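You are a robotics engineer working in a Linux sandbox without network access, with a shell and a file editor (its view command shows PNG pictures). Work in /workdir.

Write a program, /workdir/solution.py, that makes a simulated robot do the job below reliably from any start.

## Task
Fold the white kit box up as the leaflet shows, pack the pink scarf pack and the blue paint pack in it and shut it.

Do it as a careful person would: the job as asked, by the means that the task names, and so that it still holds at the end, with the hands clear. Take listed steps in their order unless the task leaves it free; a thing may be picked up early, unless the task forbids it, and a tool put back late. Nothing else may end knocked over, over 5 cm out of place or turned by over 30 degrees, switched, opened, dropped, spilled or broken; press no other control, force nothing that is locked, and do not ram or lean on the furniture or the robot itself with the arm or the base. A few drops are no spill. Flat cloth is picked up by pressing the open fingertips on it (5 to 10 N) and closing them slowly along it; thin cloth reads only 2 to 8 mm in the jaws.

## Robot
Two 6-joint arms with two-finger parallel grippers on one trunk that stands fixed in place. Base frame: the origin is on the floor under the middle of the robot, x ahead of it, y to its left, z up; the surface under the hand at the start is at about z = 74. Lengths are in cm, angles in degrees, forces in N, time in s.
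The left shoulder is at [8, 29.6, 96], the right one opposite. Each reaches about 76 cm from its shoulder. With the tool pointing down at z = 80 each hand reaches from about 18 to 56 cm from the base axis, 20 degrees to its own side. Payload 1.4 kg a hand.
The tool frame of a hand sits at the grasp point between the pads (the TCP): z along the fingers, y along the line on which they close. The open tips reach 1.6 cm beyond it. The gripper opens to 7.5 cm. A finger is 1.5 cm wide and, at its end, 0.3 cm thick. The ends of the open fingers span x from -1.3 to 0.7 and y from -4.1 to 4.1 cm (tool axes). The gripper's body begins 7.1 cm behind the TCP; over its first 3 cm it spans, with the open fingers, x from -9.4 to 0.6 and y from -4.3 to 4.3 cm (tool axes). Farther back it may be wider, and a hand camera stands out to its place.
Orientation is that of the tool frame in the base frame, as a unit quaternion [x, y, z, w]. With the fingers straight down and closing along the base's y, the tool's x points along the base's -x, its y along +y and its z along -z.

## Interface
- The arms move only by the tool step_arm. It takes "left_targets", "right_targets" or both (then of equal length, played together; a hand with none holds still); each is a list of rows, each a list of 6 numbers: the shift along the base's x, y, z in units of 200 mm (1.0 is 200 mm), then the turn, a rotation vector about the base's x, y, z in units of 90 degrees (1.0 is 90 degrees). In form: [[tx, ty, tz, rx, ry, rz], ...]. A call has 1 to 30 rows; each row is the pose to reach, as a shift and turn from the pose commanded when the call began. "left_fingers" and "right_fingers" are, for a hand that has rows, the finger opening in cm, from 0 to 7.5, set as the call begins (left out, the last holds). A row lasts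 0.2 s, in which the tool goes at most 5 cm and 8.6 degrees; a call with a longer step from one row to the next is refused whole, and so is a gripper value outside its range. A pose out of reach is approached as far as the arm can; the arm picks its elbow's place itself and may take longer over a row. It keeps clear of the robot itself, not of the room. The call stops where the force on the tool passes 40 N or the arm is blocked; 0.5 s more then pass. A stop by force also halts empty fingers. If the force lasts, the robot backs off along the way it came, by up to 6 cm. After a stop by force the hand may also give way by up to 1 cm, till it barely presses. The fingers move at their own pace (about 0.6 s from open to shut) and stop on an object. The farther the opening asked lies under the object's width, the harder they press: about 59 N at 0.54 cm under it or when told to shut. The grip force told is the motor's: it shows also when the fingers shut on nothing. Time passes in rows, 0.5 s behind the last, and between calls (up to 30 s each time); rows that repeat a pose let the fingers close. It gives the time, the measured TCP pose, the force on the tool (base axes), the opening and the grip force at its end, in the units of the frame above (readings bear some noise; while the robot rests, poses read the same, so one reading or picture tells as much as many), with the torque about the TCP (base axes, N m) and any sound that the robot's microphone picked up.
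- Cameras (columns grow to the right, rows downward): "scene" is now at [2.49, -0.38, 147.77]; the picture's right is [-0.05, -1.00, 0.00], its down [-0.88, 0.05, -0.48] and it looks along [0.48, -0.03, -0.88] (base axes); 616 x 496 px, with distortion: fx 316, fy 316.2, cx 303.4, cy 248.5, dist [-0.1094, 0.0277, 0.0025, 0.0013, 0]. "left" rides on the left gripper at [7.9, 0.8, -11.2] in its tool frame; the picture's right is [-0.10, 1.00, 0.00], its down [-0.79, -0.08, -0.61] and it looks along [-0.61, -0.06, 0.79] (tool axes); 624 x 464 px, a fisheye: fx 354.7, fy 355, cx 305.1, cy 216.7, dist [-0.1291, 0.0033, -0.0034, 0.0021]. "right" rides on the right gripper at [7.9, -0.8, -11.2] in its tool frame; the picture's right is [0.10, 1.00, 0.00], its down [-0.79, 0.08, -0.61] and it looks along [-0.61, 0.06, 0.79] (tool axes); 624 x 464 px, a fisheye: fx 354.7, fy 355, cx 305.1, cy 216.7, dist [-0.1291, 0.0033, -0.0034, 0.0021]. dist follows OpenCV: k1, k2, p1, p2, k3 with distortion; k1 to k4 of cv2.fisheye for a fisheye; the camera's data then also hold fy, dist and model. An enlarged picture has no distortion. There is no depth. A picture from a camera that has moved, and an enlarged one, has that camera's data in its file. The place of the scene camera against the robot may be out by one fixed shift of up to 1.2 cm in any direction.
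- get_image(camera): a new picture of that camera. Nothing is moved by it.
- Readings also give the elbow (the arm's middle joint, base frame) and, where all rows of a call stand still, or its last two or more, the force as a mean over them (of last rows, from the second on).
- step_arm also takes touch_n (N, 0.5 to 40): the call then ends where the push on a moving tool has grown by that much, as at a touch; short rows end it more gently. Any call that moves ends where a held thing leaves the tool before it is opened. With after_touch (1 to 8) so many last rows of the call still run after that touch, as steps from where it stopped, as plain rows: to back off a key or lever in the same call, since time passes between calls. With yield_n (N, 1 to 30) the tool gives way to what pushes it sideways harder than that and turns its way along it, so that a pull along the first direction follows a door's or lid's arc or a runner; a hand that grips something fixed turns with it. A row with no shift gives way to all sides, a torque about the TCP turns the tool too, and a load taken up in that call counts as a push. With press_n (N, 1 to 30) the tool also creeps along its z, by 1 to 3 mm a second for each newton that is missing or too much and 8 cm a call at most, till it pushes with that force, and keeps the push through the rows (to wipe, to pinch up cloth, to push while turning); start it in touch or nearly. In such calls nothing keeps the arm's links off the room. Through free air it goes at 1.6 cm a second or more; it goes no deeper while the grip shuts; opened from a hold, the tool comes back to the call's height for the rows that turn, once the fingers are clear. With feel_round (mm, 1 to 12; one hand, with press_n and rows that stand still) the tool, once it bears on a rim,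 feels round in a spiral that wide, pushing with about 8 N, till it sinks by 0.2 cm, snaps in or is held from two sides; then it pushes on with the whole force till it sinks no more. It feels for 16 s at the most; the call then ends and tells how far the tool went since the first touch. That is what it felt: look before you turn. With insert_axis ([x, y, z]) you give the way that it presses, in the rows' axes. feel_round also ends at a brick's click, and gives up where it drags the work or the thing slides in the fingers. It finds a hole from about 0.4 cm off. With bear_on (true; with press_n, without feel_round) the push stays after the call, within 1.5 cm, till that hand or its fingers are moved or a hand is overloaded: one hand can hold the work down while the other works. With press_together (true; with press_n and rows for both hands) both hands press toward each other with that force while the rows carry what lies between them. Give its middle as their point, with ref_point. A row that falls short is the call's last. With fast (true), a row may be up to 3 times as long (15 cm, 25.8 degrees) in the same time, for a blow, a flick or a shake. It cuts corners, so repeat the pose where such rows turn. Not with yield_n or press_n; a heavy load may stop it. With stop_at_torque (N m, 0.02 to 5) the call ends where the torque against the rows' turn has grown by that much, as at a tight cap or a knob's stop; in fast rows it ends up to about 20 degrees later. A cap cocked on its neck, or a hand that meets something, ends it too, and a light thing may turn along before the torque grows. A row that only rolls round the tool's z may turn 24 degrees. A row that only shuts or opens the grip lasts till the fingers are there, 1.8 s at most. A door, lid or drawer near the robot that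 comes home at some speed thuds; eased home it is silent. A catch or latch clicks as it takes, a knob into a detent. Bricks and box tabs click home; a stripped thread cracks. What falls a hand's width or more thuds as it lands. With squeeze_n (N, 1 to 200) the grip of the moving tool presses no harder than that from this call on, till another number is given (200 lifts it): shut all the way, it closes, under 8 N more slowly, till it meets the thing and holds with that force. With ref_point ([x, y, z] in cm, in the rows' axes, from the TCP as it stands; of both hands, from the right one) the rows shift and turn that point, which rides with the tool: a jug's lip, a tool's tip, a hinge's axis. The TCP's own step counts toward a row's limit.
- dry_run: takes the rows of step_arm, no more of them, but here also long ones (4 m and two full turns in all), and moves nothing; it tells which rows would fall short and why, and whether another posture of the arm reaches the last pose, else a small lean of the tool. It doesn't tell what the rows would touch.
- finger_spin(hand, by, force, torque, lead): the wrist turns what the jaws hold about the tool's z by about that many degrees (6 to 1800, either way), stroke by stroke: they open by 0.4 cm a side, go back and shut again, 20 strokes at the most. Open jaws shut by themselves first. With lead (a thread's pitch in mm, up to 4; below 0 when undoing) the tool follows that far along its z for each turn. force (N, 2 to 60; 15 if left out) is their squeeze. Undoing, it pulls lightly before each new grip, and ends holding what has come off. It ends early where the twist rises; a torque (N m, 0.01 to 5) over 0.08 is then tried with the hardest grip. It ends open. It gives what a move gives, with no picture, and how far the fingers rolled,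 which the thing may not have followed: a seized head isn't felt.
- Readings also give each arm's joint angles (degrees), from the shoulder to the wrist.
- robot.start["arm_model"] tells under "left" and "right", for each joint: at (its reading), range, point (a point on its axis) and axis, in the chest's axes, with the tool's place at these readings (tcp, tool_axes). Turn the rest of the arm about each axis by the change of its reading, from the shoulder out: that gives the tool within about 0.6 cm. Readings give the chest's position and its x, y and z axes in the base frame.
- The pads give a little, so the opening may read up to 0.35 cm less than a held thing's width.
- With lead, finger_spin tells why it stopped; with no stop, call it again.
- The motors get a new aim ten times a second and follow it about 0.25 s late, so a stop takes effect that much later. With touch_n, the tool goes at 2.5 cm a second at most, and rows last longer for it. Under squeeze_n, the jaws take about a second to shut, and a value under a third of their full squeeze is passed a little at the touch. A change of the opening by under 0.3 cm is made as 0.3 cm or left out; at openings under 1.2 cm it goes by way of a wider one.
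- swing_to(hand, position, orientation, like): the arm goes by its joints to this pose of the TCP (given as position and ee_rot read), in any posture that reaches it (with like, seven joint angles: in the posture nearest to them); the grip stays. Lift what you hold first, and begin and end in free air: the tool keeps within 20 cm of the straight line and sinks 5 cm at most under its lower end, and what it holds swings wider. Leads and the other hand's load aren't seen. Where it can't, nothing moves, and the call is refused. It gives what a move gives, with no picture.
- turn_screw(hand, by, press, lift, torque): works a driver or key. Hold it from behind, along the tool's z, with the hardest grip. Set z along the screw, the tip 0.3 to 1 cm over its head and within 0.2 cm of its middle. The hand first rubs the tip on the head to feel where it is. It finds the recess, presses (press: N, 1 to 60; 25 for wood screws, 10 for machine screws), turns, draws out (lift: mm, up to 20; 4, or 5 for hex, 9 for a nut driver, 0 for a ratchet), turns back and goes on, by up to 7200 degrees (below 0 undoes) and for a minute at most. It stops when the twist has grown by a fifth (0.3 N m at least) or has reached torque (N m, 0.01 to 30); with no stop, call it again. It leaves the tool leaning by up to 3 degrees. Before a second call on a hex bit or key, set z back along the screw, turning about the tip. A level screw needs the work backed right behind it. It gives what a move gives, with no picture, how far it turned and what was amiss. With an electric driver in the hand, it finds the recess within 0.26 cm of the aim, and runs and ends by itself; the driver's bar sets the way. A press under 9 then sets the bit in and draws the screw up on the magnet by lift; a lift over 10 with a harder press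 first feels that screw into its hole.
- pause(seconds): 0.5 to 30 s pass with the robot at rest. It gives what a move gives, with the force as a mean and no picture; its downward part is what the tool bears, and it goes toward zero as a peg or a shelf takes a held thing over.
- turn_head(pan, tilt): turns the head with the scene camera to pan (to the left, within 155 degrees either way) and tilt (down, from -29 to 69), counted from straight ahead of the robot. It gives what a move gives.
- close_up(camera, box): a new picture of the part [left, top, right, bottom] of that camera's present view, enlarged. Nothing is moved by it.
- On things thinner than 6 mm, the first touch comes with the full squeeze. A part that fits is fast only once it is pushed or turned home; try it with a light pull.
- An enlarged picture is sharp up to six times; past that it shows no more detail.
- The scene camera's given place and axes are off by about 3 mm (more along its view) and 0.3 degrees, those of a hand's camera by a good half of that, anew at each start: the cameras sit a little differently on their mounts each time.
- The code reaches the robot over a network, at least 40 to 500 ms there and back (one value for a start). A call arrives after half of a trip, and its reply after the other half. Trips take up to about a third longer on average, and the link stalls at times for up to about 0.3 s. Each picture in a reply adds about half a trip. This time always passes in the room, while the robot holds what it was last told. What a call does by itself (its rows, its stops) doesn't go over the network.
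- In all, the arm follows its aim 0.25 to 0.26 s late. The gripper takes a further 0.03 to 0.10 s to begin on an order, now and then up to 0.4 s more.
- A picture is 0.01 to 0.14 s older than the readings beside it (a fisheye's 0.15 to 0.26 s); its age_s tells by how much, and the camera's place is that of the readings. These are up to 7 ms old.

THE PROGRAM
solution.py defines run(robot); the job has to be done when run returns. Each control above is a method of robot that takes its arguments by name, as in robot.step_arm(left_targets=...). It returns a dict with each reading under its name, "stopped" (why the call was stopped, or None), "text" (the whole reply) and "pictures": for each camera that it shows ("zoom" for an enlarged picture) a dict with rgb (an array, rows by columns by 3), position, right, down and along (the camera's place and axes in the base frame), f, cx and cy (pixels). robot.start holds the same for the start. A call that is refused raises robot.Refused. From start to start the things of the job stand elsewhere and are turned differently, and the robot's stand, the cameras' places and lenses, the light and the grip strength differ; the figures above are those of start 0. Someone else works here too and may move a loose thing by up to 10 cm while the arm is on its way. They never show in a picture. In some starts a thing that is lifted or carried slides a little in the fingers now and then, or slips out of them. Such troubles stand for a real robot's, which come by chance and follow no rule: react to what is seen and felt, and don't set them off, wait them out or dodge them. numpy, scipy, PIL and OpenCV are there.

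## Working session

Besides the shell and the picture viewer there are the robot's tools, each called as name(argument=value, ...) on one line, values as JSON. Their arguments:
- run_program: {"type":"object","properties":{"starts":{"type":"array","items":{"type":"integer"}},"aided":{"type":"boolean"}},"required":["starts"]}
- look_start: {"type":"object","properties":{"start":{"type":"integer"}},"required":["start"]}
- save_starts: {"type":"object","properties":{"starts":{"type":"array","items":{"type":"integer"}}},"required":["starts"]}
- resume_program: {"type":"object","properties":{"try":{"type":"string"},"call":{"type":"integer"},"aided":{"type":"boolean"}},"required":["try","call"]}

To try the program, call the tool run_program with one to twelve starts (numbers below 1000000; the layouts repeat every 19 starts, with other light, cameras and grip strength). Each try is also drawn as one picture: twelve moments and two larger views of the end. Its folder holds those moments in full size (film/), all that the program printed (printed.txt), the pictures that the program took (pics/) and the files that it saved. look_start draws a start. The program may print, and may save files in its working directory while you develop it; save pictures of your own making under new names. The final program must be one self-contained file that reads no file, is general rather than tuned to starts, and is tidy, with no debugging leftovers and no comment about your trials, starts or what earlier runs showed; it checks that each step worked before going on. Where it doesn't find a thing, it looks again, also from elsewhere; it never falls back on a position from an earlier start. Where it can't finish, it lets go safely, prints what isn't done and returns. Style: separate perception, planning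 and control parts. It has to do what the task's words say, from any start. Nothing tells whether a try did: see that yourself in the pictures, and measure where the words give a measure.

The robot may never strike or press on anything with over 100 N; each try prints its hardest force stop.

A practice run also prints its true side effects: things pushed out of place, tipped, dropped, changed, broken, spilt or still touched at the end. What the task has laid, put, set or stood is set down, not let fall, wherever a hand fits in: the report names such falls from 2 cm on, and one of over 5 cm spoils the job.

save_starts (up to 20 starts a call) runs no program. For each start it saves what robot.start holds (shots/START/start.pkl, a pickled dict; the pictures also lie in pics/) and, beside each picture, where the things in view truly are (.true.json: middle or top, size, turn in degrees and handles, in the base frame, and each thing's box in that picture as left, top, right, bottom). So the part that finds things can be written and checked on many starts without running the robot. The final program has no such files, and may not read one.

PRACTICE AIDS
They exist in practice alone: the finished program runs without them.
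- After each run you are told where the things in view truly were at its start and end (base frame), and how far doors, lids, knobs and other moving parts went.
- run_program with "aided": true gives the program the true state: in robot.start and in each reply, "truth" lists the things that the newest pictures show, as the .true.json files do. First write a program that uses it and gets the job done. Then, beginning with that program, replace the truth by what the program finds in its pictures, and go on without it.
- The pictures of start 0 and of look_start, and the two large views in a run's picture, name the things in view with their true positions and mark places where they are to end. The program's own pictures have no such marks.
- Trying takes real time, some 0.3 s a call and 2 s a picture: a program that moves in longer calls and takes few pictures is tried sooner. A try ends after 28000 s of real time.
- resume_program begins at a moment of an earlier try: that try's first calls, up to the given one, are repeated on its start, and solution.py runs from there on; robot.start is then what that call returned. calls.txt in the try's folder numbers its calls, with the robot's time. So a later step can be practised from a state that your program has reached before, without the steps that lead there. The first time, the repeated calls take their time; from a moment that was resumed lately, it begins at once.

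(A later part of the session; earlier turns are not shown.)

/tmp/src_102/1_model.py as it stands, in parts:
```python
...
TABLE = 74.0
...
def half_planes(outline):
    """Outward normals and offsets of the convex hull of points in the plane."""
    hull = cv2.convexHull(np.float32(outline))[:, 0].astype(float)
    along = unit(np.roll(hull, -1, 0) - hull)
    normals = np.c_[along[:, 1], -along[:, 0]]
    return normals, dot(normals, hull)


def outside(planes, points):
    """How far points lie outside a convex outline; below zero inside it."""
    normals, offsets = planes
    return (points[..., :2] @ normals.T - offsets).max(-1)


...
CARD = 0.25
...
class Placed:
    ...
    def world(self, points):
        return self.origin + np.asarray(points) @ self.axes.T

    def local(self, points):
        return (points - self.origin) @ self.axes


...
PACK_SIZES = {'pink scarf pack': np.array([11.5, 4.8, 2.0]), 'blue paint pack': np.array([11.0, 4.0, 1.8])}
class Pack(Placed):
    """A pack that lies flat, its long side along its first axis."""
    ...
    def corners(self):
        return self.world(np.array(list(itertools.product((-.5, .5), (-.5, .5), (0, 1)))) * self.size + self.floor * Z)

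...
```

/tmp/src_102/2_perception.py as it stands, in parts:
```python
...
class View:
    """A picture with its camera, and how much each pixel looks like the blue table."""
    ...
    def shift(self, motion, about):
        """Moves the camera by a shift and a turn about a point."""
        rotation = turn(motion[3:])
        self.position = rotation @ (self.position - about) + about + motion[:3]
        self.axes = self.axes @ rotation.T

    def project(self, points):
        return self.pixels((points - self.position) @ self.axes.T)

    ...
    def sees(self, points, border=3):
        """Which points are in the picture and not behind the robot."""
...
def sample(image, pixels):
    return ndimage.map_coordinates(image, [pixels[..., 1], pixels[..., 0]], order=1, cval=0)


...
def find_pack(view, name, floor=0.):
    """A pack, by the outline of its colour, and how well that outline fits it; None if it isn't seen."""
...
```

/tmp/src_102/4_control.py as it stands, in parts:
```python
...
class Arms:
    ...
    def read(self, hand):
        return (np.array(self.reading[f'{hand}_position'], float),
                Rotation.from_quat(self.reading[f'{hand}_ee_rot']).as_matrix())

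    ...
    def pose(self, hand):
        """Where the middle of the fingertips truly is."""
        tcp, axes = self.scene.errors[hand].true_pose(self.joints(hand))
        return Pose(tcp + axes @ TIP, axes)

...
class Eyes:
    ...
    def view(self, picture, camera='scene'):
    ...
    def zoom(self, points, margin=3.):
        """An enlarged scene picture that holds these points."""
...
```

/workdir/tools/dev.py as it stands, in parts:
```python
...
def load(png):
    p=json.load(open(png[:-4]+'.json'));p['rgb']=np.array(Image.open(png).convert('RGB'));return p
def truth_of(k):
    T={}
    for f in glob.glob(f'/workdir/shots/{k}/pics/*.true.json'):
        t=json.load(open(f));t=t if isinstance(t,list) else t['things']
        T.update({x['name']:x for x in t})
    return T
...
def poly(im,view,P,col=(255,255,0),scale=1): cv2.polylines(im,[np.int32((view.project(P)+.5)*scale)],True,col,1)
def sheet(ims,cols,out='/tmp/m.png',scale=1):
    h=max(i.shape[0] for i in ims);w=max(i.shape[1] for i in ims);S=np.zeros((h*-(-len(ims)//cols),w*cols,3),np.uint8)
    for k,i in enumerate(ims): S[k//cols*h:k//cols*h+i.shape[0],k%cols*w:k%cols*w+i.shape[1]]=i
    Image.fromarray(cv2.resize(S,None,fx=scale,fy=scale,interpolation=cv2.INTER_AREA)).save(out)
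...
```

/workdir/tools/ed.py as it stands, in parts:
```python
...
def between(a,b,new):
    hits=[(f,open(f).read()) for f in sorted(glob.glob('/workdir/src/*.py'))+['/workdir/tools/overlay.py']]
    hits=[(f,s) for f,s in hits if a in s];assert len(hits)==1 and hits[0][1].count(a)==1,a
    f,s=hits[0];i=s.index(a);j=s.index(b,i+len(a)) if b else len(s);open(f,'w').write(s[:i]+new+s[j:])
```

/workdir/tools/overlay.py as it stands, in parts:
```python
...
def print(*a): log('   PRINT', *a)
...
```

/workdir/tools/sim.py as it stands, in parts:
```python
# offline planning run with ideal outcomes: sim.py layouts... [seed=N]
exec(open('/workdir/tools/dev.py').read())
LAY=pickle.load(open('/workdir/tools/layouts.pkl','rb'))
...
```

View /tmp/m.png

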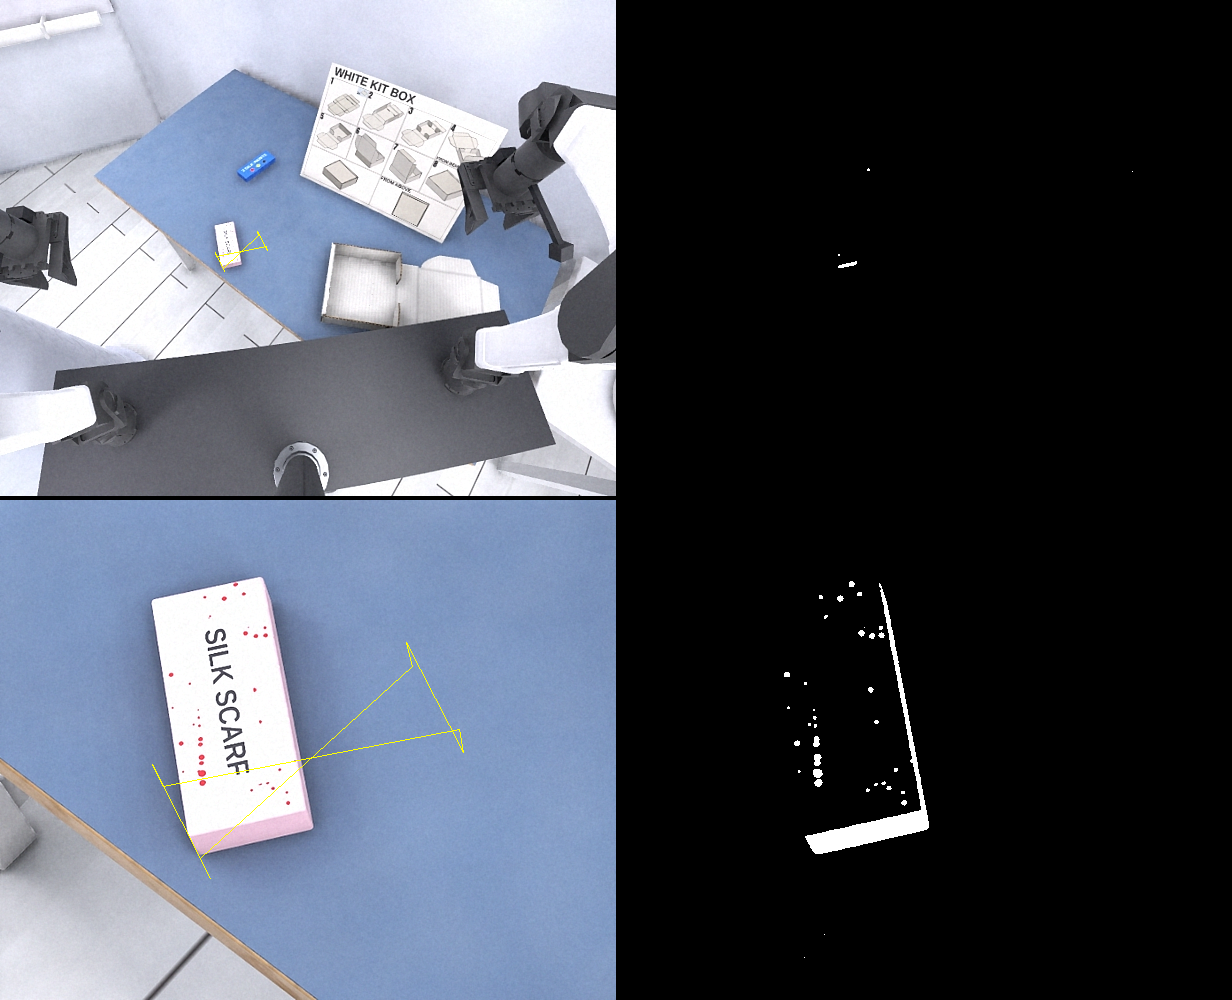

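save_starts(starts=[100,101,102,103,104,105,106,107,108,109,110,111,112,113,114,115,116,117,118,119])

```text
shots/100: start.pkl, pics/000_scene.true.json, pics/000_right.true.json, pics/000_left.true.json
shots/101: start.pkl, pics/000_scene.true.json, pics/000_right.true.json, pics/000_left.true.json
shots/102: start.pkl, pics/000_scene.true.json, pics/000_right.true.json, pics/000_left.true.json
shots/103: start.pkl, pics/000_scene.true.json, pics/000_right.true.json, pics/000_left.true.json
shots/104: start.pkl, pics/000_scene.true.json, pics/000_right.true.json, pics/000_left.true.json
shots/105: start.pkl, pics/000_scene.true.json, pics/000_right.true.json, pics/000_left.true.json
shots/106: start.pkl, pics/000_scene.true.json, pics/000_right.true.json, pics/000_left.true.json
shots/107: start.pkl, pics/000_scene.true.json, pics/000_right.true.json, pics/000_left.true.json
shots/108: start.pkl, pics/000_scene.true.json, pics/000_right.true.json, pics/000_left.true.json
shots/109: start.pkl, pics/000_scene.true.json, pics/000_right.true.json, pics/000_left.true.json
shots/110: start.pkl, pics/000_scene.true.json, pics/000_right.true.json, pics/000_left.true.json
shots/111: start.pkl, pics/000_scene.true.json, pics/000_right.true.json, pics/000_left.true.json
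shots/112: start.pkl, pics/000_scene.true.json, pics/000_right.true.json, pics/000_left.true.json
shots/113: start.pkl, pics/000_scene.true.json, pics/000_right.true.json, pics/000_left.true.json
shots/114: start.pkl, pics/000_scene.true.json, pics/000_right.true.json, pics/000_left.true.json
shots/115: start.pkl, pics/000_scene.true.json, pics/000_right.true.json, pics/000_left.true.json
shots/116: start.pkl, pics/000_scene.true.json, pics/000_right.true.json, pics/000_left.true.json
shots/117: start.pkl, pics/000_scene.true.json, pics/000_right.true.json, pics/000_left.true.json
shots/118: start.pkl, pics/000_scene.true.json, pics/000_right.true.json, pics/000_left.true.json
shots/119: start.pkl, pics/000_scene.true.json, pics/000_right.true.json, pics/000_left.true.json
```

```bash
cd /workdir && sed -n '/^def due_steps/,$p' src/5_steps.py; sed -n '/def route/,/def viewpoints/p' src/3_planning.py; tail -3 runs/103_start50/log.txt | cut -c1-100,500-900
```

```text
def due_steps(progress):
    """The steps that may be done next, in the leaflet's order; none when the box is packed and shut."""
    box = progress.box

    def first_of(*stages):
        return next((steps for steps in stages if steps), [])

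    def stand(name, least, beyond):
        """A panel is lifted till it can be pinched; what has been tried often gives way to the other."""
        lift, overfold = Lift(name), Overfold(name, beyond)
        enough = np.clip(18 + 8 * progress.tries[str(overfold)] - 3 * max(progress.tries[str(lift)] - 2, 0), 8, 45)
        return [] if box[name] >= least else [overfold if box[name] >= enough else lift]

    def short_of_square(step):
        """The step, if its crease is short of square; the oftener it has been tried, the less is asked."""
        return [step] if box[step.name] < (88 if 'wing' in step.name else 85) - progress.tries[str(step)] else []

    def square(name, least, beyond):
        return stand(name, least, beyond) or short_of_square(FoldAstride(name))

    def side(name):
        free = max(box[NAMES[k]] for k in carried_by(name)[1:]) < 30
        return square(name, 68, 48) if free else stand(name, 58, 48)

    def ears(end):
        steps = []
        for name in (f'{side} {end} ear' for side in SIDES):
            steps += [FoldEar(name, 114)] if box[name] < 45 else short_of_square(FoldEar(name, 150))
        return steps

    pressed = progress.tries[str(LockFront())]
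    if not progress.locked:
        if box['front wall'] > 84 and curl(box) > 150 and pressed <= progress.tries[str(RollFront())]:
            return [LockFront()]
        if box['front wall'] + curl(box) > 66:
            return [RollFront()]
        lift = [Lift('wall top')] if front_edge(box)[2] < .8 else []
        return first_of(side('right side') + side('left side'), ears('back') + (lift or ears('front')), [RaiseFront()])
    if not pressed:
        return [LockFront()]
    if box['back wall'] + box['lid'] > max(174 - 3 * progress.tries[str(PressLid())], 166):
        return []
    if box['back wall'] + box['lid'] > 150:
        return [PressLid()]
    if on_lid(box['back wall'], box['lid'], LID)[2] > 3.5 and len(progress.packed) == len(PACK_SIZES):
        return [ShutLid()]
    return first_of(ears('back'), [PutPack(name) for name in PACK_SIZES if name not in progress.packed],
                    stand('flap', 52, 32) + square('right wing', 55, 32) + square('left wing', 55, 32), [RaiseLid()])


class Job:
    """Looks, chooses the next step, does it and looks again, till the box is shut."""
    TRIES = 9

    def __init__(self, robot):
        self.robot, self.scene = robot, Scene()
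        self.arms = Arms(robot, self.scene)
        self.eyes = Eyes(self.arms)
        self.tries, self.last = Counter(), None

    def progress(self):
        return Progress(self.scene.box, self.scene.locked, frozenset(self.scene.packed), self.tries)

    def agenda(self, step):
        """This step and those that should follow, each with the box as it should be by then."""
        progress, agenda = self.progress(), []
        while step and len(agenda) < 12:
            agenda.append((step, progress.box))
            progress = step.outcome(progress)
            step = next(iter(due_steps(progress)), None)
        return agenda

    def at_once(self, scene, steps, least):
        """The first of these steps for which there is a way with the box where it is, and that way."""
        return next(((step, way) for step in steps for way in [scene.choose(step, scene.box, least)] if way), None)

    def after_slide(self, scene, steps, least):
        """A slide of the box that allows one of these steps, and its way."""
        slide = Slide()
        return next(((slide, way) for step in sorted(steps, key=lambda step: isinstance(step, DrawPack))
                     for way in [scene.better_place(self.agenda(step), slide, least)] if way), None)

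    def after_clearing(self, scene, steps, least):
        """The drawing aside of a pack that hinders these steps or the slide that they need, and its way."""
        others = [name for name in scene.packs if all(step.pack != name for step in steps)]
        for names in [[name] for name in others] + [others] * (len(others) > 1):
            cleared = scene.without(names)
            found = self.at_once(cleared, steps, least) or self.after_slide(cleared, steps, least)
            if found:
                needed = found[1].needed(scene.box)
                found = self.at_once(scene, [DrawPack(name, needed) for name in names], FAIR)
            if found:
                return found
        return None

    def plan(self, steps):
        """One of these steps with a way of doing it, or else a move of the box or a pack that allows one."""
        means = self.at_once, self.after_slide, self.after_clearing
        options = list(itertools.product((GOOD, FAIR), means))
        if isinstance(self.last, Slide):
            options.insert(1, options.pop(len(means)))
        wanted = [step for put in steps for step in (DrawPack(put.pack), put)] if steps[0].pack else steps
        for least, mean in options:
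            found = mean(self.scene, wanted, least)
            if found:
                return found
        raise Trouble(f'no way was found to {steps[0]}')

    def clear_hands(self):
        """Takes both hands off the work, the higher one first."""
        hands = sorted(SIGN, key=lambda hand: -self.arms.pose(hand).point[2])
        for hand in hands * 2:
            with suppress(Retry, self.robot.Refused):
                self.arms.withdraw(hand)
        return all(self.arms.parked.values())

    def prepare(self):
        for hand in SIGN:
            self.arms.park(hand)
        self.eyes.survey()
        for hand in SIGN:
            for _ in range(3):
                before = self.scene.box
                calibrated = self.eyes.calibrate(hand)
                self.eyes.look(before)
                if calibrated and norm(self.scene.box.rim() - before.rim()).max() < .5:
                    break
            else:
                raise Trouble(f'the {hand} arm could not be calibrated')

    def attempt(self, step, way):
        """Does a step and measures what came of it."""
        scene, before, folds, failed = self.scene, self.scene.box, {}, False
        try:
            step.perform(self.eyes, way)
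            folds = step.outcome(self.progress()).box.angles
            for hand in SIGN:
                self.arms.park(hand)
        except (Retry, self.robot.Refused) as reason:
            print(f'{step}: {reason}; looking again')
            failed = True
            if not self.clear_hands():
                raise Trouble('the hands could not be drawn back') from reason
        if not scene.locked and self.arms.clicks() >= TABS:
            scene.locked = True
            self.eyes.look(scene.box.folded(LOCKED))
        else:
            self.eyes.look(scene.box.folded(folds), step.doubts(scene.box))
        gains = [scene.box[name] - before[name] for name in step.folds(before)]
        if norm(scene.box.origin - before.origin) + .3 * abs(scene.box.yaw - before.yaw) > 2:
            scene.failures.clear()
        elif failed or gains and sum(gains) < 1:
            scene.failures.append((str(step), way))

    def finish(self):
        while True:
            steps = due_steps(self.progress())
            if not steps:
                return
            self.eyes.look_round()
            if steps[0].pack or (self.last and self.last.pack):
                self.eyes.look_at_packs()
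                steps = due_steps(self.progress())
            step, way = self.plan(steps)
            self.tries[str(step)] += 1
            if self.tries[str(step)] > self.TRIES * (1 + isinstance(step, Slide)):
                raise Trouble(f'could not {step}')
            self.attempt(step, way)
            self.last = step


def run(robot):
    job = Job(robot)
    try:
        job.prepare()
        job.finish()
        print('The box is folded, packed and shut.')
    except (Trouble, Retry, robot.Refused) as trouble:
        job.clear_hands()
        left = [str(step) for step, _ in job.agenda(due_steps(job.progress())[0])] if job.scene.box else ['the whole job']
        print(f'Stopped: {trouble}. Not done: {", ".join(left)}.')
    def route(self, hand, start, goal, opening, other, load=None):
        """Joint angles along a clear path between two postures, and the least room on it."""
        count = int(np.clip(abs(goal - start).max() / 6, 3, 60))
        share = np.linspace(0, 1, count + 1)[1:, None]
        tcp, axes = forward(hand, start + (goal - start) * share)[:2]
        bows = np.array(list(itertools.product((0, 5, 10, -5), SIGN[hand] * np.array([0, 8, 16]), (0, 3, 7, 13))))
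        tcp = tcp + bows[:, None] * np.sin(np.pi * share) ** .7
        q = inverse(hand, tcp, np.broadcast_to(axes, tcp.shape + (3,)))
        chain = forward(hand, q)
        true_tcp, true_axes = forward(hand, q + self.errors[hand].offset)[:2]
        true_tcp = true_tcp + self.errors[hand].shift
        tips, centres = true_tcp + true_axes @ TIP, cover(chain)
        gaps = [joint_margin(q) / 4 + .5, fixture_gap(chain, centres) + .5, arm_gap(balls(chain), other) - 1,
                tips[..., 2] - TABLE - 1]
        if self.leaflet:
            gaps.append((self.leaflet.gap(centres + (true_tcp - chain.tcp)[..., None, :]) - COVER_RADII).min(-1) + .5)
        if self.box:
            things = np.r_[self.box.rim(1.), self.loose_points(load and load.name)]
            gaps.append(hand_gap(tips, true_axes, opening, things) + .5)
            if load and len(things):
                beside = norm((things - tips[..., None, :])[..., :2]) - load.size[0] / 2 - 3
                gaps.append(np.maximum(beside, tips[..., None, 2] - things[:, 2] - .2).min(-1) + 1)
        room = np.nan_to_num(np.min(gaps, 0), nan=-9)
        wanted = np.minimum(3, 1.2 + 12 * np.minimum(share, 1 - share)[:, 0])
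        best = (np.minimum(room - wanted, 0)[:, :-1].min(1) - .01 * abs(bows).sum(1)).argmax()
        return q[best], room[best, :-1].min()

    def viewpoints(self, hand, camera, count):
      [562] r (28.8 -9.1 7.6)(25.2 -2.6 7.6) F (-12 5 -1) box (-0.6 -0.5 0.1) -0 
      [563] r (28.8 -9.1 7.7)(25.2 -2.6 7.7) F (-6 3 1) box (-0.6 -0.5 0.1) -0 
   PRINT Stopped: the hands could not be drawn back. Not done: pack the pink scarf pack, pack the bl
```

```bash
cd /workdir && sed -n '120,200p' tools/overlay.py; sed -n '/    def ease/,/    def rate/p' src/3_planning.py; sed -n '/^def inverse/,/^def give/p' src/1_model.py
```

```text
def run(robot):
    import builtins
    note(robot.start)
    try: _run(robot)
    except Exception: log(traceback.format_exc()[-1200:])
    if DEV['job'] and DEV['job'].scene.box: save(DEV['job'])
    builtins.print('\n'.join(l[:200] for l in LOG if not l.startswith('      '))[-CONFIG.get('tail', 600):])
    def ease(self, hand, tcp, axes, forces=NO_FORCE):
        """How far poses are from the joints' ends, the trunk, the table, the leaflet and being too soft."""
        q = self.joints(hand, tcp, axes)
        ease = np.array(joint_margin(q))
        within = ease > 0
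        chain = forward(hand, q[within])
        centres = cover(chain)
        gap = fixture_gap(chain, centres)
        if self.leaflet:
            centres = centres + (tcp[within] - chain.tcp)[:, None]
            gap = np.minimum(gap, (self.leaflet.gap(centres) - COVER_RADII).min(-1))
        ease[within] = np.minimum(ease[within], 8 * gap)
        if forces.any():
            command, lag = give(hand, q[within], forces[within])
            ease[within] = np.minimum.reduce([ease[within], GOOD + 4 + MOST_LAG - lag, 8 * trunk_gap(cover(forward(hand, command)))])
        return ease

    def rate(self, ways, places):
def inverse(hand, tcp, axes):
    """Joint angles for tool poses; NaN where a pose is out of reach."""
    sign, wrist = SIGN[hand], tcp + axes @ WRIST - shoulder(hand)
    azimuth = atan(wrist[..., 1], wrist[..., 0])
    out, across = heading(azimuth), heading(azimuth + 90)
    x, z = axes[..., 0], axes[..., 2]
    sideways = dot(z, across)
    link = unit(z - sideways[..., None] * across)
    link_angle = (atan(link[..., 2], dot(link, out)) + 270) % 360 - 270
    far = dot(wrist, out) - 2 - WRIST_LINK * dot(link, out)
    high = wrist[..., 2] - WRIST_LINK * link[..., 2]
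    span = np.hypot(far, high)
    opening = (span ** 2 + UPPER_ARM ** 2 - FOREARM ** 2) / (2 * span * UPPER_ARM)
    beyond = (span > UPPER_ARM + FOREARM + .7) | (span < 5)
    upper = atan(high, far) + np.degrees(np.arccos(np.where(beyond, np.nan, np.clip(opening, -1, 1))))
    q2 = 90 - upper
    q3 = FOREARM_BEND - q2 - atan(high - UPPER_ARM * sin(upper), far - UPPER_ARM * cos(upper))
    normal = np.cross(across, link)
    return np.stack([-sign * azimuth, q2, q3, 90 - q2 - q3 - link_angle,
                     90 + sign * np.degrees(np.arcsin(np.clip(sideways, -1, 1))),
                     -sign * atan(dot(x, np.cross(z, normal)), dot(x, normal))], -1)


def forward(hand, q):
    """Tool pose, joint places and joint axes for joint angles."""
    sign = SIGN[hand]
    out, across = heading(-sign * q[..., 0]), heading(90 - sign * q[..., 0])
    q2, q3, q4, q5, q6 = (q[..., k, None] for k in range(1, 6))

    def toward(elevation):
        return out * cos(elevation) + Z * sin(elevation)

    root = shoulder(hand) + 2 * out
    elbow = root + UPPER_ARM * toward(90 - q2)
    bend = elbow + FOREARM * toward(FOREARM_BEND - q2 - q3)
    link = toward(90 - q2 - q3 - q4)
    wrist, normal = bend + WRIST_LINK * link, np.cross(link, across)
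    z = link * cos(q5 - 90) + across * sign * sin(q5 - 90)
    x = -normal * cos(q6) + np.cross(z, normal) * sign * sin(q6)
    axes = np.stack([x, np.cross(z, x), z], -1)
    return Chain(wrist - axes @ WRIST, axes,
                 np.stack([root - 2 * out, root, elbow, bend, wrist, wrist], -2),
                 np.stack([-sign * Z + 0 * out, across, across, across, sign * normal, -sign * z], -2))


def joint_margin(q):
    """Degrees to the nearest joint's end, or eighths of a cm to the end of the arm's reach."""
    stretch = (UPPER_ARM + FOREARM) * (1 - cos((q[..., 2] + 90 - FOREARM_BEND) / 2))
    return np.nan_to_num(np.minimum(np.minimum(q - JOINT_MIN, JOINT_MAX - q).min(-1), 8 * stretch), nan=-50)


def give(hand, q, force, at=TIP):
```

save_starts(starts=[120,121,122,123,124,125,126,127,128,129,130,131,132,133,134,135,136,137,138,139])

```text
shots/120: start.pkl, pics/000_scene.true.json, pics/000_right.true.json, pics/000_left.true.json
shots/121: start.pkl, pics/000_scene.true.json, pics/000_right.true.json, pics/000_left.true.json
shots/122: start.pkl, pics/000_scene.true.json, pics/000_right.true.json, pics/000_left.true.json
shots/123: start.pkl, pics/000_scene.true.json, pics/000_right.true.json, pics/000_left.true.json
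shots/124: start.pkl, pics/000_scene.true.json, pics/000_right.true.json, pics/000_left.true.json
shots/125: start.pkl, pics/000_scene.true.json, pics/000_right.true.json, pics/000_left.true.json
shots/126: start.pkl, pics/000_scene.true.json, pics/000_right.true.json, pics/000_left.true.json
shots/127: start.pkl, pics/000_scene.true.json, pics/000_right.true.json, pics/000_left.true.json
shots/128: start.pkl, pics/000_scene.true.json, pics/000_right.true.json, pics/000_left.true.json
shots/129: start.pkl, pics/000_scene.true.json, pics/000_right.true.json, pics/000_left.true.json
shots/130: start.pkl, pics/000_scene.true.json, pics/000_right.true.json, pics/000_left.true.json
shots/131: start.pkl, pics/000_scene.true.json, pics/000_right.true.json, pics/000_left.true.json
shots/132: start.pkl, pics/000_scene.true.json, pics/000_right.true.json, pics/000_left.true.json
shots/133: start.pkl, pics/000_scene.true.json, pics/000_right.true.json, pics/000_left.true.json
shots/134: start.pkl, pics/000_scene.true.json, pics/000_right.true.json, pics/000_left.true.json
shots/135: start.pkl, pics/000_scene.true.json, pics/000_right.true.json, pics/000_left.true.json
shots/136: start.pkl, pics/000_scene.true.json, pics/000_right.true.json, pics/000_left.true.json
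shots/137: start.pkl, pics/000_scene.true.json, pics/000_right.true.json, pics/000_left.true.json
shots/138: start.pkl, pics/000_scene.true.json, pics/000_right.true.json, pics/000_left.true.json
shots/139: start.pkl, pics/000_scene.true.json, pics/000_right.true.json, pics/000_left.true.json
```

save_starts(starts=[140,141,142,143,144,145,146,147,148,149,150,151,152,153,154,155,156,157,158,50])

```text
shots/140: start.pkl, pics/000_scene.true.json, pics/000_right.true.json, pics/000_left.true.json
shots/141: start.pkl, pics/000_scene.true.json, pics/000_right.true.json, pics/000_left.true.json
shots/142: start.pkl, pics/000_scene.true.json, pics/000_right.true.json, pics/000_left.true.json
shots/143: start.pkl, pics/000_scene.true.json, pics/000_right.true.json, pics/000_left.true.json
shots/144: start.pkl, pics/000_scene.true.json, pics/000_right.true.json, pics/000_left.true.json
shots/145: start.pkl, pics/000_scene.true.json, pics/000_right.true.json, pics/000_left.true.json
shots/146: start.pkl, pics/000_scene.true.json, pics/000_right.true.json, pics/000_left.true.json
shots/147: start.pkl, pics/000_scene.true.json, pics/000_right.true.json, pics/000_left.true.json
shots/148: start.pkl, pics/000_scene.true.json, pics/000_right.true.json, pics/000_left.true.json
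shots/149: start.pkl, pics/000_scene.true.json, pics/000_right.true.json, pics/000_left.true.json
shots/150: start.pkl, pics/000_scene.true.json, pics/000_right.true.json, pics/000_left.true.json
shots/151: start.pkl, pics/000_scene.true.json, pics/000_right.true.json, pics/000_left.true.json
shots/152: start.pkl, pics/000_scene.true.json, pics/000_right.true.json, pics/000_left.true.json
shots/153: start.pkl, pics/000_scene.true.json, pics/000_right.true.json, pics/000_left.true.json
shots/154: start.pkl, pics/000_scene.true.json, pics/000_right.true.json, pics/000_left.true.json
shots/155: start.pkl, pics/000_scene.true.json, pics/000_right.true.json, pics/000_left.true.json
shots/156: start.pkl, pics/000_scene.true.json, pics/000_right.true.json, pics/000_left.true.json
shots/157: start.pkl, pics/000_scene.true.json, pics/000_right.true.json, pics/000_left.true.json
shots/158: start.pkl, pics/000_scene.true.json, pics/000_right.true.json, pics/000_left.true.json
shots/50: start.pkl, pics/000_scene.true.json, pics/000_right.true.json, pics/000_left.true.json
```

```bash
cd /workdir && cat > /tmp/a.py <<'E'
exec(open('/workdir/tools/dev.py').read())
rows=[];ims=[]
for k in [50]+list(range(100,159))+list(range(19)):
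    T=truth_of(k); v=View(load(f'shots/{k}/pics/000_scene.png'))
    r=[k]
    for n in PACK_SIZES:
        t=T.get(n); p,fit=find_pack(v,n)
        if t is None: r+=['-'];continue
        e=(np.hypot(p.x-t['centre'][0],p.y-t['centre'][1]),abs((p.yaw-t['yaw']+90)%180-90),fit) if p else (99,99,0)
        c=v.project(np.array(t['centre']))
        r+=['%4.1f %3.0f %.2f'%e]
        if n[0]=='p':
            x,y=np.int32(c); crop=v.picture['rgb'][max(y-30,0):y+30,max(x-35,0):x+35]
            crop=cv2.resize(crop,(140,120),interpolation=cv2.INTER_CUBIC); cv2.putText(crop,f'{k} {e[2]:.2f}',(2,12),0,.45,(255,255,0)); ims.append((e[2],crop))
    rgb=v.picture['rgb']
    rows.append((r,v.white,(rgb[...,0]>=250).mean(),rgb.reshape(-1,3).max(0)))
for r,w,g,mx in rows:
    if r[1]=='-' or r[2]=='-' or float(r[1].split()[2])<.8 or float(r[2].split()[2])<.78: print(*r,'|',w,'%.2f'%g,mx)
ims.sort(key=lambda a:a[0]); sheet([i for _,i in ims[:36]],9)
print(np.array([w for r,w,g,mx in rows]).min(0),np.array([w for r,w,g,mx in rows]).max(0))
E
python3 /tmp/a.py
```

```text
50  3.9  75 0.05  0.5   0 0.96 | [1. 1. 1.] 0.16 [255 255 255]
102  0.7   1 0.75  0.8   1 0.93 | [0.98 1.   1.01] 0.00 [255 255 255]
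104  0.6   1 0.93  0.3   1 0.77 | [1.01 1.02 0.98] 0.04 [255 255 255]
110  0.5   3 0.54  0.6   1 0.95 | [1.03 1.02 0.95] 0.04 [255 255 255]
115  0.7  11 0.32  0.7   0 0.92 | [0.99 1.   1.  ] 0.07 [255 255 255]
116  0.7   6 0.45  0.6   0 0.94 | [1.02 1.01 0.97] 0.03 [255 255 255]
117  0.1   4 0.47  0.1   0 0.96 | [1.04 1.01 0.95] 0.02 [255 255 255]
120  5.8  81 0.08  0.3   1 0.93 | [1.02 1.01 0.97] 0.03 [255 255 255]
133  0.6   5 0.64  0.2   0 0.95 | [1.06 1.   0.94] 0.05 [255 255 255]
145  4.9  82 0.05  0.5   0 0.95 | [1.03 1.   0.97] 0.05 [255 255 255]
146  0.6   0 0.46  0.7   0 0.97 | [1. 1. 1.] 0.04 [255 255 255]
149  0.4   1 0.91  6.3  84 0.12 | [1.01 1.01 0.98] 0.03 [255 255 255]
151  3.4  48 0.23  1.0   1 0.91 | [0.96 1.01 1.03] 0.00 [253 255 255]
155  2.5  18 0.09  0.9   0 0.95 | [1.   1.01 1.  ] 0.04 [255 255 255]
156  0.9   1 0.69  0.8   0 0.97 | [1.01 1.   0.99] 0.00 [251 255 255]
[0.94 0.98 0.91] [1.09 1.03 1.04]
```

View /tmp/m.png

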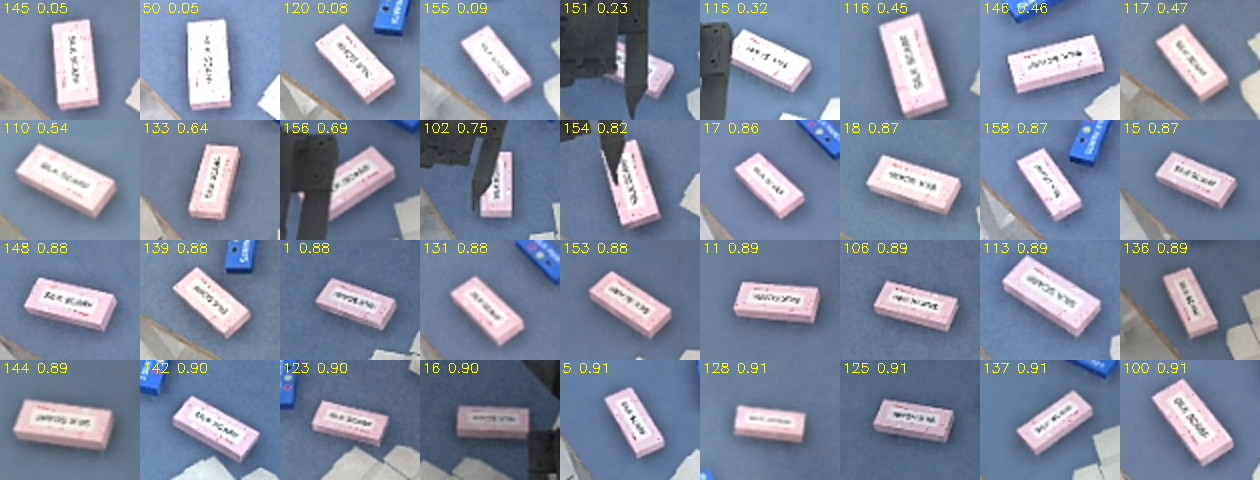

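```bash
cd /workdir && cat tools/ed.py && sed -n '/^class Pack/,/^class Leaflet/p;/^class Placed/,/^class Box/p' src/1_model.py && grep -n "find_pack\|pack_colour\|minimize\|def well_packed\|def in_one_half\|def outside\|def half_planes" src/*.py
```

```text
import glob
def sub(old,new,n=1):
    hits=[(f,open(f).read()) for f in sorted(glob.glob('/workdir/src/*.py'))+['/workdir/tools/overlay.py']]
    hits=[(f,s) for f,s in hits if old in s]
    assert sum(s.count(old) for f,s in hits)==n,(old,[(f,s.count(old)) for f,s in hits])
    for f,s in hits: open(f,'w').write(s.replace(old,new))
def between(a,b,new):
    hits=[(f,open(f).read()) for f in sorted(glob.glob('/workdir/src/*.py'))+['/workdir/tools/overlay.py']]
    hits=[(f,s) for f,s in hits if a in s];assert len(hits)==1 and hits[0][1].count(a)==1,a
    f,s=hits[0];i=s.index(a);j=s.index(b,i+len(a)) if b else len(s);open(f,'w').write(s[:i]+new+s[j:])
class Placed:
    """Something that stands on the table."""

    def __init__(self, x, y, yaw):
        self.x, self.y, self.yaw = x, y, yaw
        self.origin, self.axes = np.array([x, y, TABLE]), rot(Z, yaw)

    def world(self, points):
        return self.origin + np.asarray(points) @ self.axes.T

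    def local(self, points):
        return (points - self.origin) @ self.axes


class Box(Placed):
class Pack(Placed):
    """A pack that lies flat, its long side along its first axis."""

    def __init__(self, name, x, y, yaw, floor=0.):
        super().__init__(x, y, yaw)
        self.name, self.size, self.floor = name, PACK_SIZES[name], floor

    def corners(self):
        return self.world(np.array(list(itertools.product((-.5, .5), (-.5, .5), (0, 1)))) * self.size + self.floor * Z)

    def rim(self):
        grid = np.array(list(itertools.product(np.linspace(-.5, .5, 11), (-.5, 0, .5), (.4, 1))))
        return self.world(grid * self.size + self.floor * Z)


def packs_apart(pack, other):
    return outside(half_planes(other.corners()[:, :2]), pack.rim()).min() > .3


def well_packed(pack, slack):
    """Whether a pack, given in the box's frame, leaves room for the flap, the wings and the back wall."""
    u, v, _ = pack.corners().T
    return u.min() > -7.4 - slack and u.max() < 6.3 + slack and abs(v).max() < 7.2 + slack


def in_one_half(pack):
    """Whether a pack, given in the box's frame, leaves the other half of the box free."""
    u, v, _ = pack.corners().T
    return u.max() < -.2 or u.min() > -.4 or v.max() < .3 or v.min() > -.3


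class Leaflet(Placed):
src/1_model.py:15:from scipy.optimize import least_squares, minimize
src/1_model.py:95:def half_planes(outline):
src/1_model.py:103:def outside(planes, points):
src/1_model.py:438:def well_packed(pack, slack):
src/1_model.py:444:def in_one_half(pack):
src/2_perception.py:357:def pack_colour(view, name):
src/2_perception.py:364:def find_pack(view, name, floor=0.):
src/2_perception.py:366:    size, mask = PACK_SIZES[name], pack_colour(view, name)
src/2_perception.py:389:    best = minimize(misfit, start, method='Nelder-Mead',
src/2_perception.py:402:    patches = ndimage.label(ndimage.binary_opening(pack_colour(view, pack.name), iterations=2))[0][tuple(np.int32(pixels).T[::-1])]
src/4_control.py:228:            pack, fit = find_pack(top.view, name)
src/4_control.py:308:                pack, _ = find_pack(self.whole(), name)
src/4_control.py:315:            found[name] = find_pack(self.zoom(pack.corners()), name, CARD * inside)[0] or pack
```

```bash
cd /workdir && sed -n '/^def find_pack/,/^def shows_pack/p' src/2_perception.py | sed '$d' | sed 's/def find_pack/def old_find_pack/' > /tmp/old_fp.py && cat > /tmp/e.py <<'E'
exec(open('/workdir/tools/ed.py').read())
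between('def pack_colour(view, name):','# ---------------------------------------------------------------------------------- calibration','''def pack_colours(view, name):
    """Which pixels have a pack's colour, and which may have it but are too bright to tell."""
    red, green, blue = np.moveaxis(view.rgb / (view.rgb.sum(2, keepdims=True) + 30), 2, 0)
    if name.startswith('pink'):
        return (red - green > .022) & (blue - green > .005), view.rgb[..., 0] * view.white[0] > 245
    return blue - red > .23, np.zeros(red.shape, bool)


def beside_pack(view, pack, points):
    """How far the rays through points at the height of a pack's top pass beside the pack."""
    rays = points - view.position
    crossings = points - rays / rays[:, 2:] * np.linspace(0, pack.size[2], 3)[:, None, None]
    along, across = np.moveaxis(abs(pack.local(crossings)[..., :2]) - pack.size[:2] / 2, 2, 0)
    return np.maximum(along, across).min(0)


def find_pack(view, name, table, floor=0.):
    """The pack that covers most of its colour and least else, and how well it fits; None if it isn't seen."""
    masks, height = pack_colours(view, name), TABLE + floor + PACK_SIZES[name][2]

    def from_above(xs, ys):
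        grid = np.stack(np.broadcast_arrays(xs[:, None], ys, height), -1)
        seen = view.sees(grid, 0)
        return grid, seen, [sample(np.float32(mask), view.project(grid)) * seen for mask in masks]

    grid, _, (coloured, _) = from_above(np.arange(5, 95, .25), np.arange(-60, 60, .25))
    density = ndimage.gaussian_filter(coloured * (outside(table, grid) < 3), 12)
    if density.max() < .005:
        return None, 0.
    x, y, _ = grid[np.unravel_index(density.argmax(), density.shape)]
    steps = np.arange(-13, 13, .2)
    grid, seen, (coloured, glaring) = from_above(x + steps, y + steps)
    likely = ndimage.binary_fill_holes(ndimage.binary_closing(coloured + glaring > .5))
    worth = (.8 * coloured + .5 * likely - .4) * seen

    def cover(pose, step):
        gaps = beside_pack(view, Pack(name, *pose[:2], 10 * pose[2], floor), grid[::step, ::step].reshape(-1, 3))
        return np.clip(.5 - gaps / (.3 * step), 0, 1)

    def loss(pose, step):
        return -cover(pose, step) @ worth[::step, ::step].ravel()

    coarse = ndimage.uniform_filter(worth, 4)[::4, ::4].ravel()
    starts = np.array(list(itertools.product(x + np.arange(-4.5, 5, 1.5), y + np.arange(-4.5, 5, 1.5), np.arange(0, 18, 1.5))))
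    starts = sorted(starts, key=lambda pose: -cover(pose, 4) @ coarse)[:3]
    best = min((minimize(loss, start, 1, 'Nelder-Mead', options={
        'initial_simplex': start + np.r_[np.zeros((1, 3)), .7 * np.eye(3)], 'xatol': .02, 'fatol': .1}) for start in starts),
               key=lambda fit: fit.fun).x
    inside = cover(best, 1)
    return Pack(name, *best[:2], 10 * best[2], floor), inside @ likely.ravel() / inside.sum()


def shows_pack(view, pack, slack=1.2):
    """Whether the pack's colour lies where the pack should be, as far as dark fingers don't hide it, and ends there."""
    steps = np.arange(-16, 16, .25)
    points = pack.world(np.array(list(itertools.product(steps, steps, [pack.floor + pack.size[2]]))))
    points = points[view.sees(points)]
    pixels, beyond = tuple(np.int32(view.project(points)).T[::-1]), beside_pack(view, pack, points)
    coloured, glaring = pack_colours(view, pack.name)
    patches = ndimage.label(ndimage.binary_opening(coloured, iterations=2))[0][pixels]
    coloured = np.isin(patches, patches[(beyond < 0) & (patches > 0)])
    wanted = (beyond < -slack) & (view.rgb.sum(2)[pixels] > 170)
    likely = coloured | glaring[pixels] & (beyond < 0)
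    if likely.sum() > 30:
        wanted &= outside(half_planes(points[likely, :2]), points) > 0
    return wanted.sum() + (coloured & (beyond > slack)).sum() < 16


''')
E
python3 /tmp/e.py && cat > /tmp/a.py <<'E'
exec(open('/workdir/tools/dev.py').read())
exec(open('/tmp/old_fp.py').read())
def pack_colour(v,n): return pack_colours(v,n)[0]
table=half_planes(np.array([[0,-70],[100,-70],[100,70],[0,70.]]))
E=[];t0=time.time()
for k in [50]+list(range(100,159))+list(range(19)):
    T=truth_of(k); v=View(load(f'shots/{k}/pics/000_scene.png'))
    r=[k];bad=0
    for n in PACK_SIZES:
        t=T.get(n)
        if t is None: continue
        es=[]
        for p,fit in (old_find_pack(v,n),find_pack(v,n,table)):
            es.append((np.hypot(p.x-t['centre'][0],p.y-t['centre'][1]),abs((p.yaw-t['yaw']+90)%180-90),fit) if p else (99,99,0))
        E.append(es); r+=['%4.1f %3.0f %.2f > %4.1f %3.0f %.2f |'%(*es[0],*es[1])]
        bad|=es[0][2]<.7 or es[1][2]<.8 or es[1][0]>1.1 or es[1][1]>3
    if bad: print(*r)
E=np.array(E);print(np.median(E,0),np.percentile(E,90,axis=0),time.time()-t0)
E
OMP_NUM_THREADS=1 python3 /tmp/a.py
```

```text
50  3.9  75 0.05 >  0.6   3 0.85 |  0.5   0 0.96 >  0.5   1 0.99 |
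101  1.2   1 0.91 >  1.4   0 0.93 |  1.3   0 0.92 >  1.5   1 0.97 |
102  0.7   1 0.75 >  1.0   2 0.50 |  0.8   1 0.93 >  0.7   2 0.99 |
104  0.6   1 0.93 >  0.7   0 0.95 |  0.3   1 0.77 >  0.3   2 0.68 |
106  0.9   1 0.89 >  1.1   1 0.91 |  1.1   1 0.94 >  1.1   1 0.98 |
107  0.9   1 0.94 >  1.0   0 0.94 |  1.2   0 0.94 >  1.1   1 0.98 |
110  0.5   3 0.54 >  0.5   0 0.90 |  0.6   1 0.95 >  0.6   0 0.99 |
113  0.9   3 0.89 >  0.8   0 0.91 |  1.3   1 0.93 >  1.3   0 0.99 |
115  0.7  11 0.32 >  0.5   4 0.80 |  0.7   0 0.92 >  0.7   1 0.99 |
116  0.7   6 0.45 >  0.6   1 0.89 |  0.6   0 0.94 >  0.6   0 0.89 |
117  0.1   4 0.47 >  0.2   1 0.89 |  0.1   0 0.96 >  0.1   0 0.99 |
120  5.8  81 0.08 >  0.8   4 0.82 |  0.3   1 0.93 >  0.3   0 0.97 |
124  0.7   0 0.96 >  0.7   1 0.97 |  0.8   1 0.82 >  0.5   1 0.77 |
128  0.6   1 0.91 >  0.7   1 0.94 |  0.7   0 0.95 >  0.6   0 0.74 |
131  1.6   3 0.88 >  1.6   0 0.92 |  1.6   0 0.95 >  1.7   1 0.98 |
133  0.6   5 0.64 >  0.6   0 0.88 |  0.2   0 0.95 >  0.3   1 0.92 |
142  1.2   0 0.90 >  1.3   0 0.92 |  1.5   0 0.91 >  1.5   2 0.98 |
143  1.1   0 0.92 >  1.2   0 0.95 |  0.9   0 0.94 >  1.0   2 0.90 |
144  1.0   3 0.89 >  0.9   1 0.91 |  1.1   1 0.94 >  1.2   1 0.98 |
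145  4.9  82 0.05 >  0.7   2 0.83 |  0.5   0 0.95 >  0.4   0 0.98 |
146  0.6   0 0.46 >  0.9   1 0.85 |  0.7   0 0.97 >  0.8   0 0.87 |
149  0.4   1 0.91 >  0.4   1 0.93 |  6.3  84 0.12 >  0.6   3 0.17 |
151  3.4  48 0.23 >  2.3   1 0.29 |  1.0   1 0.91 >  1.0   1 0.99 |
152  0.8   1 0.92 >  1.0   1 0.94 |  1.1   0 0.95 >  1.2   1 0.81 |
154  0.3   1 0.82 >  0.5   1 0.63 |  0.5   0 0.95 >  0.5   1 0.89 |
155  2.5  18 0.09 >  0.8   3 0.83 |  0.9   0 0.95 >  0.9   0 0.98 |
156  0.9   1 0.69 >  0.5   1 0.52 |  0.8   0 0.97 >  0.8   0 0.91 |
8  0.7   1 0.94 >  0.6   0 0.71 |  0.7   1 0.92 >  0.7   0 0.99 |
10  0.3   1 0.92 >  0.4   1 0.95 |  0.9   0 0.81 >  0.3   1 0.66 |
13  0.5   0 0.96 >  0.5   0 0.96 |  0.2   0 0.92 >  0.3   0 0.78 |
[[0.55 0.6  0.93]
 [0.55 0.62 0.94]] [[1.11 3.11 0.95]
 [1.01 1.69 0.99]] 76.25637125968933
```

```bash
cd /workdir && cat > /tmp/a.py <<'E'
exec(open('/workdir/tools/dev.py').read())
exec(open('/tmp/old_fp.py').read())
def pack_colour(v,n): return pack_colours(v,n)[0]
ims=[]
for run in ['103_start44','103_start64','103_start49','103_start38','103_start39','103_start40','103_start41']:
    S=pickle.load(open(f'runs/{run}/states.pkl','rb')); d=S[max(S)]
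    n0=min(k for k in S if S[k]['locked'])
    fs=[f for f in sorted(glob.glob(f'runs/{run}/pics/*zoom.png')) if int(os.path.basename(f)[:3])>n0]
    got=0
    for f in fs:
        p=load(f)
        if p['f']<1100: continue
        v=View(p,None,d['white']['scene']); v.shift(d['correction'],v.position)
        n='pink scarf pack'
        if pack_colour(v,n).mean()<.01: continue
        a,fa=old_find_pack(v,n,CARD)
        if a is None or fa<.5: continue
        r=[run[4:],os.path.basename(f)[:3],'%.2f'%fa]
        if v.table.mean()>.6 and got%3: continue
        got+=1
        top=np.percentile(p['rgb'][...,0][pack_colour(v,n)],60)
        for g in (1,290/top,340/top):
            q=dict(p,rgb=np.uint8(np.clip(p['rgb']*float(g),0,255))); w=View(q,None,d['white']['scene']); w.shift(d['correction'],w.position)
            b,fb=find_pack(w,n,d['table'],CARD)
            r+=['| %.2f %.1f %.2f'%(np.hypot(a.x-b.x,a.y-b.y),(b.yaw-a.yaw+90)%180-90,fb) if b else '| none']
            if b and g>1 and len(ims)<24 and v.table.mean()<.6:
                im=q['rgb'].copy()
                for P,c in((a,(0,255,0)),(b,(255,0,0))): poly(im,w,P.corners()[[1,3,7,5]],c)
                ims.append(im)
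        print(*r)
sheet(ims,6,scale=.38)
E
OMP_NUM_THREADS=1 python3 /tmp/a.py
```

```text
start44 514 0.95 | 0.17 0.9 0.95 | 0.21 0.9 0.94 | 0.20 0.8 0.93
start44 533 0.97 | 0.05 -0.0 0.96 | 0.06 0.1 0.97 | 0.05 0.8 0.97
start44 545 0.97 | 0.05 0.1 0.97 | 0.07 0.2 0.97 | 0.06 0.8 0.97
start44 551 0.97 | 0.04 0.1 0.97 | 0.06 0.2 0.97 | 0.04 0.6 0.97
start44 568 0.98 | 0.04 0.1 0.96 | 0.06 0.3 0.96 | 0.09 0.3 0.96
start44 570 0.90 | 0.06 -0.3 0.89 | 0.08 -0.6 0.90 | 0.15 -0.7 0.89
start64 522 0.97 | 0.12 -0.2 0.96 | 0.16 -0.6 0.95 | 0.22 0.1 0.94
start64 541 0.98 | 0.01 -0.3 0.97 | 0.01 -0.3 0.97 | 0.02 0.1 0.98
start64 553 0.98 | 0.00 -0.2 0.97 | 0.01 -0.6 0.97 | 0.02 0.1 0.98
start64 559 0.98 | 0.00 0.3 0.97 | 0.01 0.3 0.97 | 0.03 0.5 0.97
start64 576 0.98 | 0.01 0.1 0.97 | 0.01 -0.1 0.97 | 0.04 0.1 0.96
start64 578 0.98 | 0.01 0.0 0.97 | 0.00 -0.2 0.97 | 0.05 -0.0 0.96
start49 511 0.95 | 0.11 0.7 0.95 | 0.17 0.6 0.94 | 0.14 0.5 0.94
start49 550 0.98 | 0.03 -0.0 0.97 | 0.04 -0.4 0.97 | 0.07 -0.3 0.96
start49 562 0.98 | 0.03 0.0 0.97 | 0.04 -0.1 0.96 | 0.08 0.1 0.96
start49 568 0.98 | 0.04 0.1 0.97 | 0.05 -0.0 0.97 | 0.09 0.1 0.96
start49 586 0.98 | 0.02 -0.1 0.97 | 0.03 -0.2 0.97 | 0.08 -0.2 0.96
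start49 588 0.96 | 0.03 -0.2 0.95 | 0.05 -0.3 0.95 | 0.08 -0.4 0.95
start38 480 0.95 | 0.15 -1.2 0.94 | 0.27 -1.4 0.94 | 0.23 -1.4 0.94
start38 499 0.97 | 0.07 0.5 0.97 | 0.07 0.5 0.96 | 0.12 0.7 0.96
start38 511 0.97 | 0.07 0.6 0.97 | 0.06 0.4 0.96 | 0.10 0.9 0.97
start38 517 0.97 | 0.07 0.7 0.96 | 0.06 0.8 0.96 | 0.08 0.9 0.96
start38 532 0.96 | 0.03 0.6 0.95 | 0.02 0.4 0.95 | 0.20 0.8 0.98
start38 551 0.97 | 0.06 0.7 0.96 | 0.07 0.3 0.96 | 0.24 0.7 0.97
start38 553 0.97 | 0.08 0.6 0.95 | 0.08 0.5 0.95 | 0.11 0.3 0.95
start39 482 0.95 | 0.13 1.2 0.95 | 0.15 1.2 0.94 | 0.15 1.2 0.94
start39 517 0.98 | 0.02 0.2 0.97 | 0.04 -0.0 0.97 | 0.04 0.7 0.98
start39 528 0.98 | 0.02 0.1 0.97 | 0.03 -0.2 0.97 | 0.05 0.8 0.98
start39 534 0.98 | 0.01 0.2 0.97 | 0.03 0.1 0.97 | 0.05 0.6 0.98
start39 551 0.99 | 0.02 0.2 0.97 | 0.01 0.3 0.97 | 0.07 0.5 0.97
start39 553 0.95 | 0.01 0.4 0.95 | 0.04 0.1 0.95 | 0.11 -0.4 0.94
start40 526 0.95 | 0.20 -0.9 0.94 | 0.28 -0.9 0.93 | 0.24 -0.7 0.94
start40 545 0.99 | 0.01 -0.1 0.97 | 0.05 0.0 0.97 | 0.07 0.4 0.97
start40 557 0.99 | 0.01 0.1 0.97 | 0.02 0.3 0.97 | 0.06 0.6 0.98
start40 563 0.99 | 0.01 -0.0 0.97 | 0.03 0.2 0.97 | 0.06 0.5 0.98
start40 581 0.99 | 0.01 -0.1 0.97 | 0.04 -0.0 0.97 | 0.07 0.4 0.97
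start40 583 0.99 | 0.01 -0.3 0.97 | 0.03 -0.0 0.97 | 0.08 -0.2 0.97
start41 520 0.96 | 0.11 0.9 0.96 | 0.15 0.9 0.95 | 0.17 0.7 0.94
start41 537 0.98 | 0.02 -0.0 0.97 | 0.04 -0.1 0.97 | 0.05 0.0 0.97
start41 549 0.98 | 0.02 -0.4 0.97 | 0.04 -0.6 0.97 | 0.07 -0.1 0.97
start41 555 0.98 | 0.03 -0.1 0.97 | 0.04 -0.3 0.97 | 0.06 0.2 0.97
start41 572 0.98 | 0.01 -0.2 0.97 | 0.02 -0.4 0.97 | 0.07 -0.6 0.97
start41 574 0.98 | 0.02 -0.2 0.97 | 0.04 -0.1 0.97 | 0.08 -0.5 0.97
```

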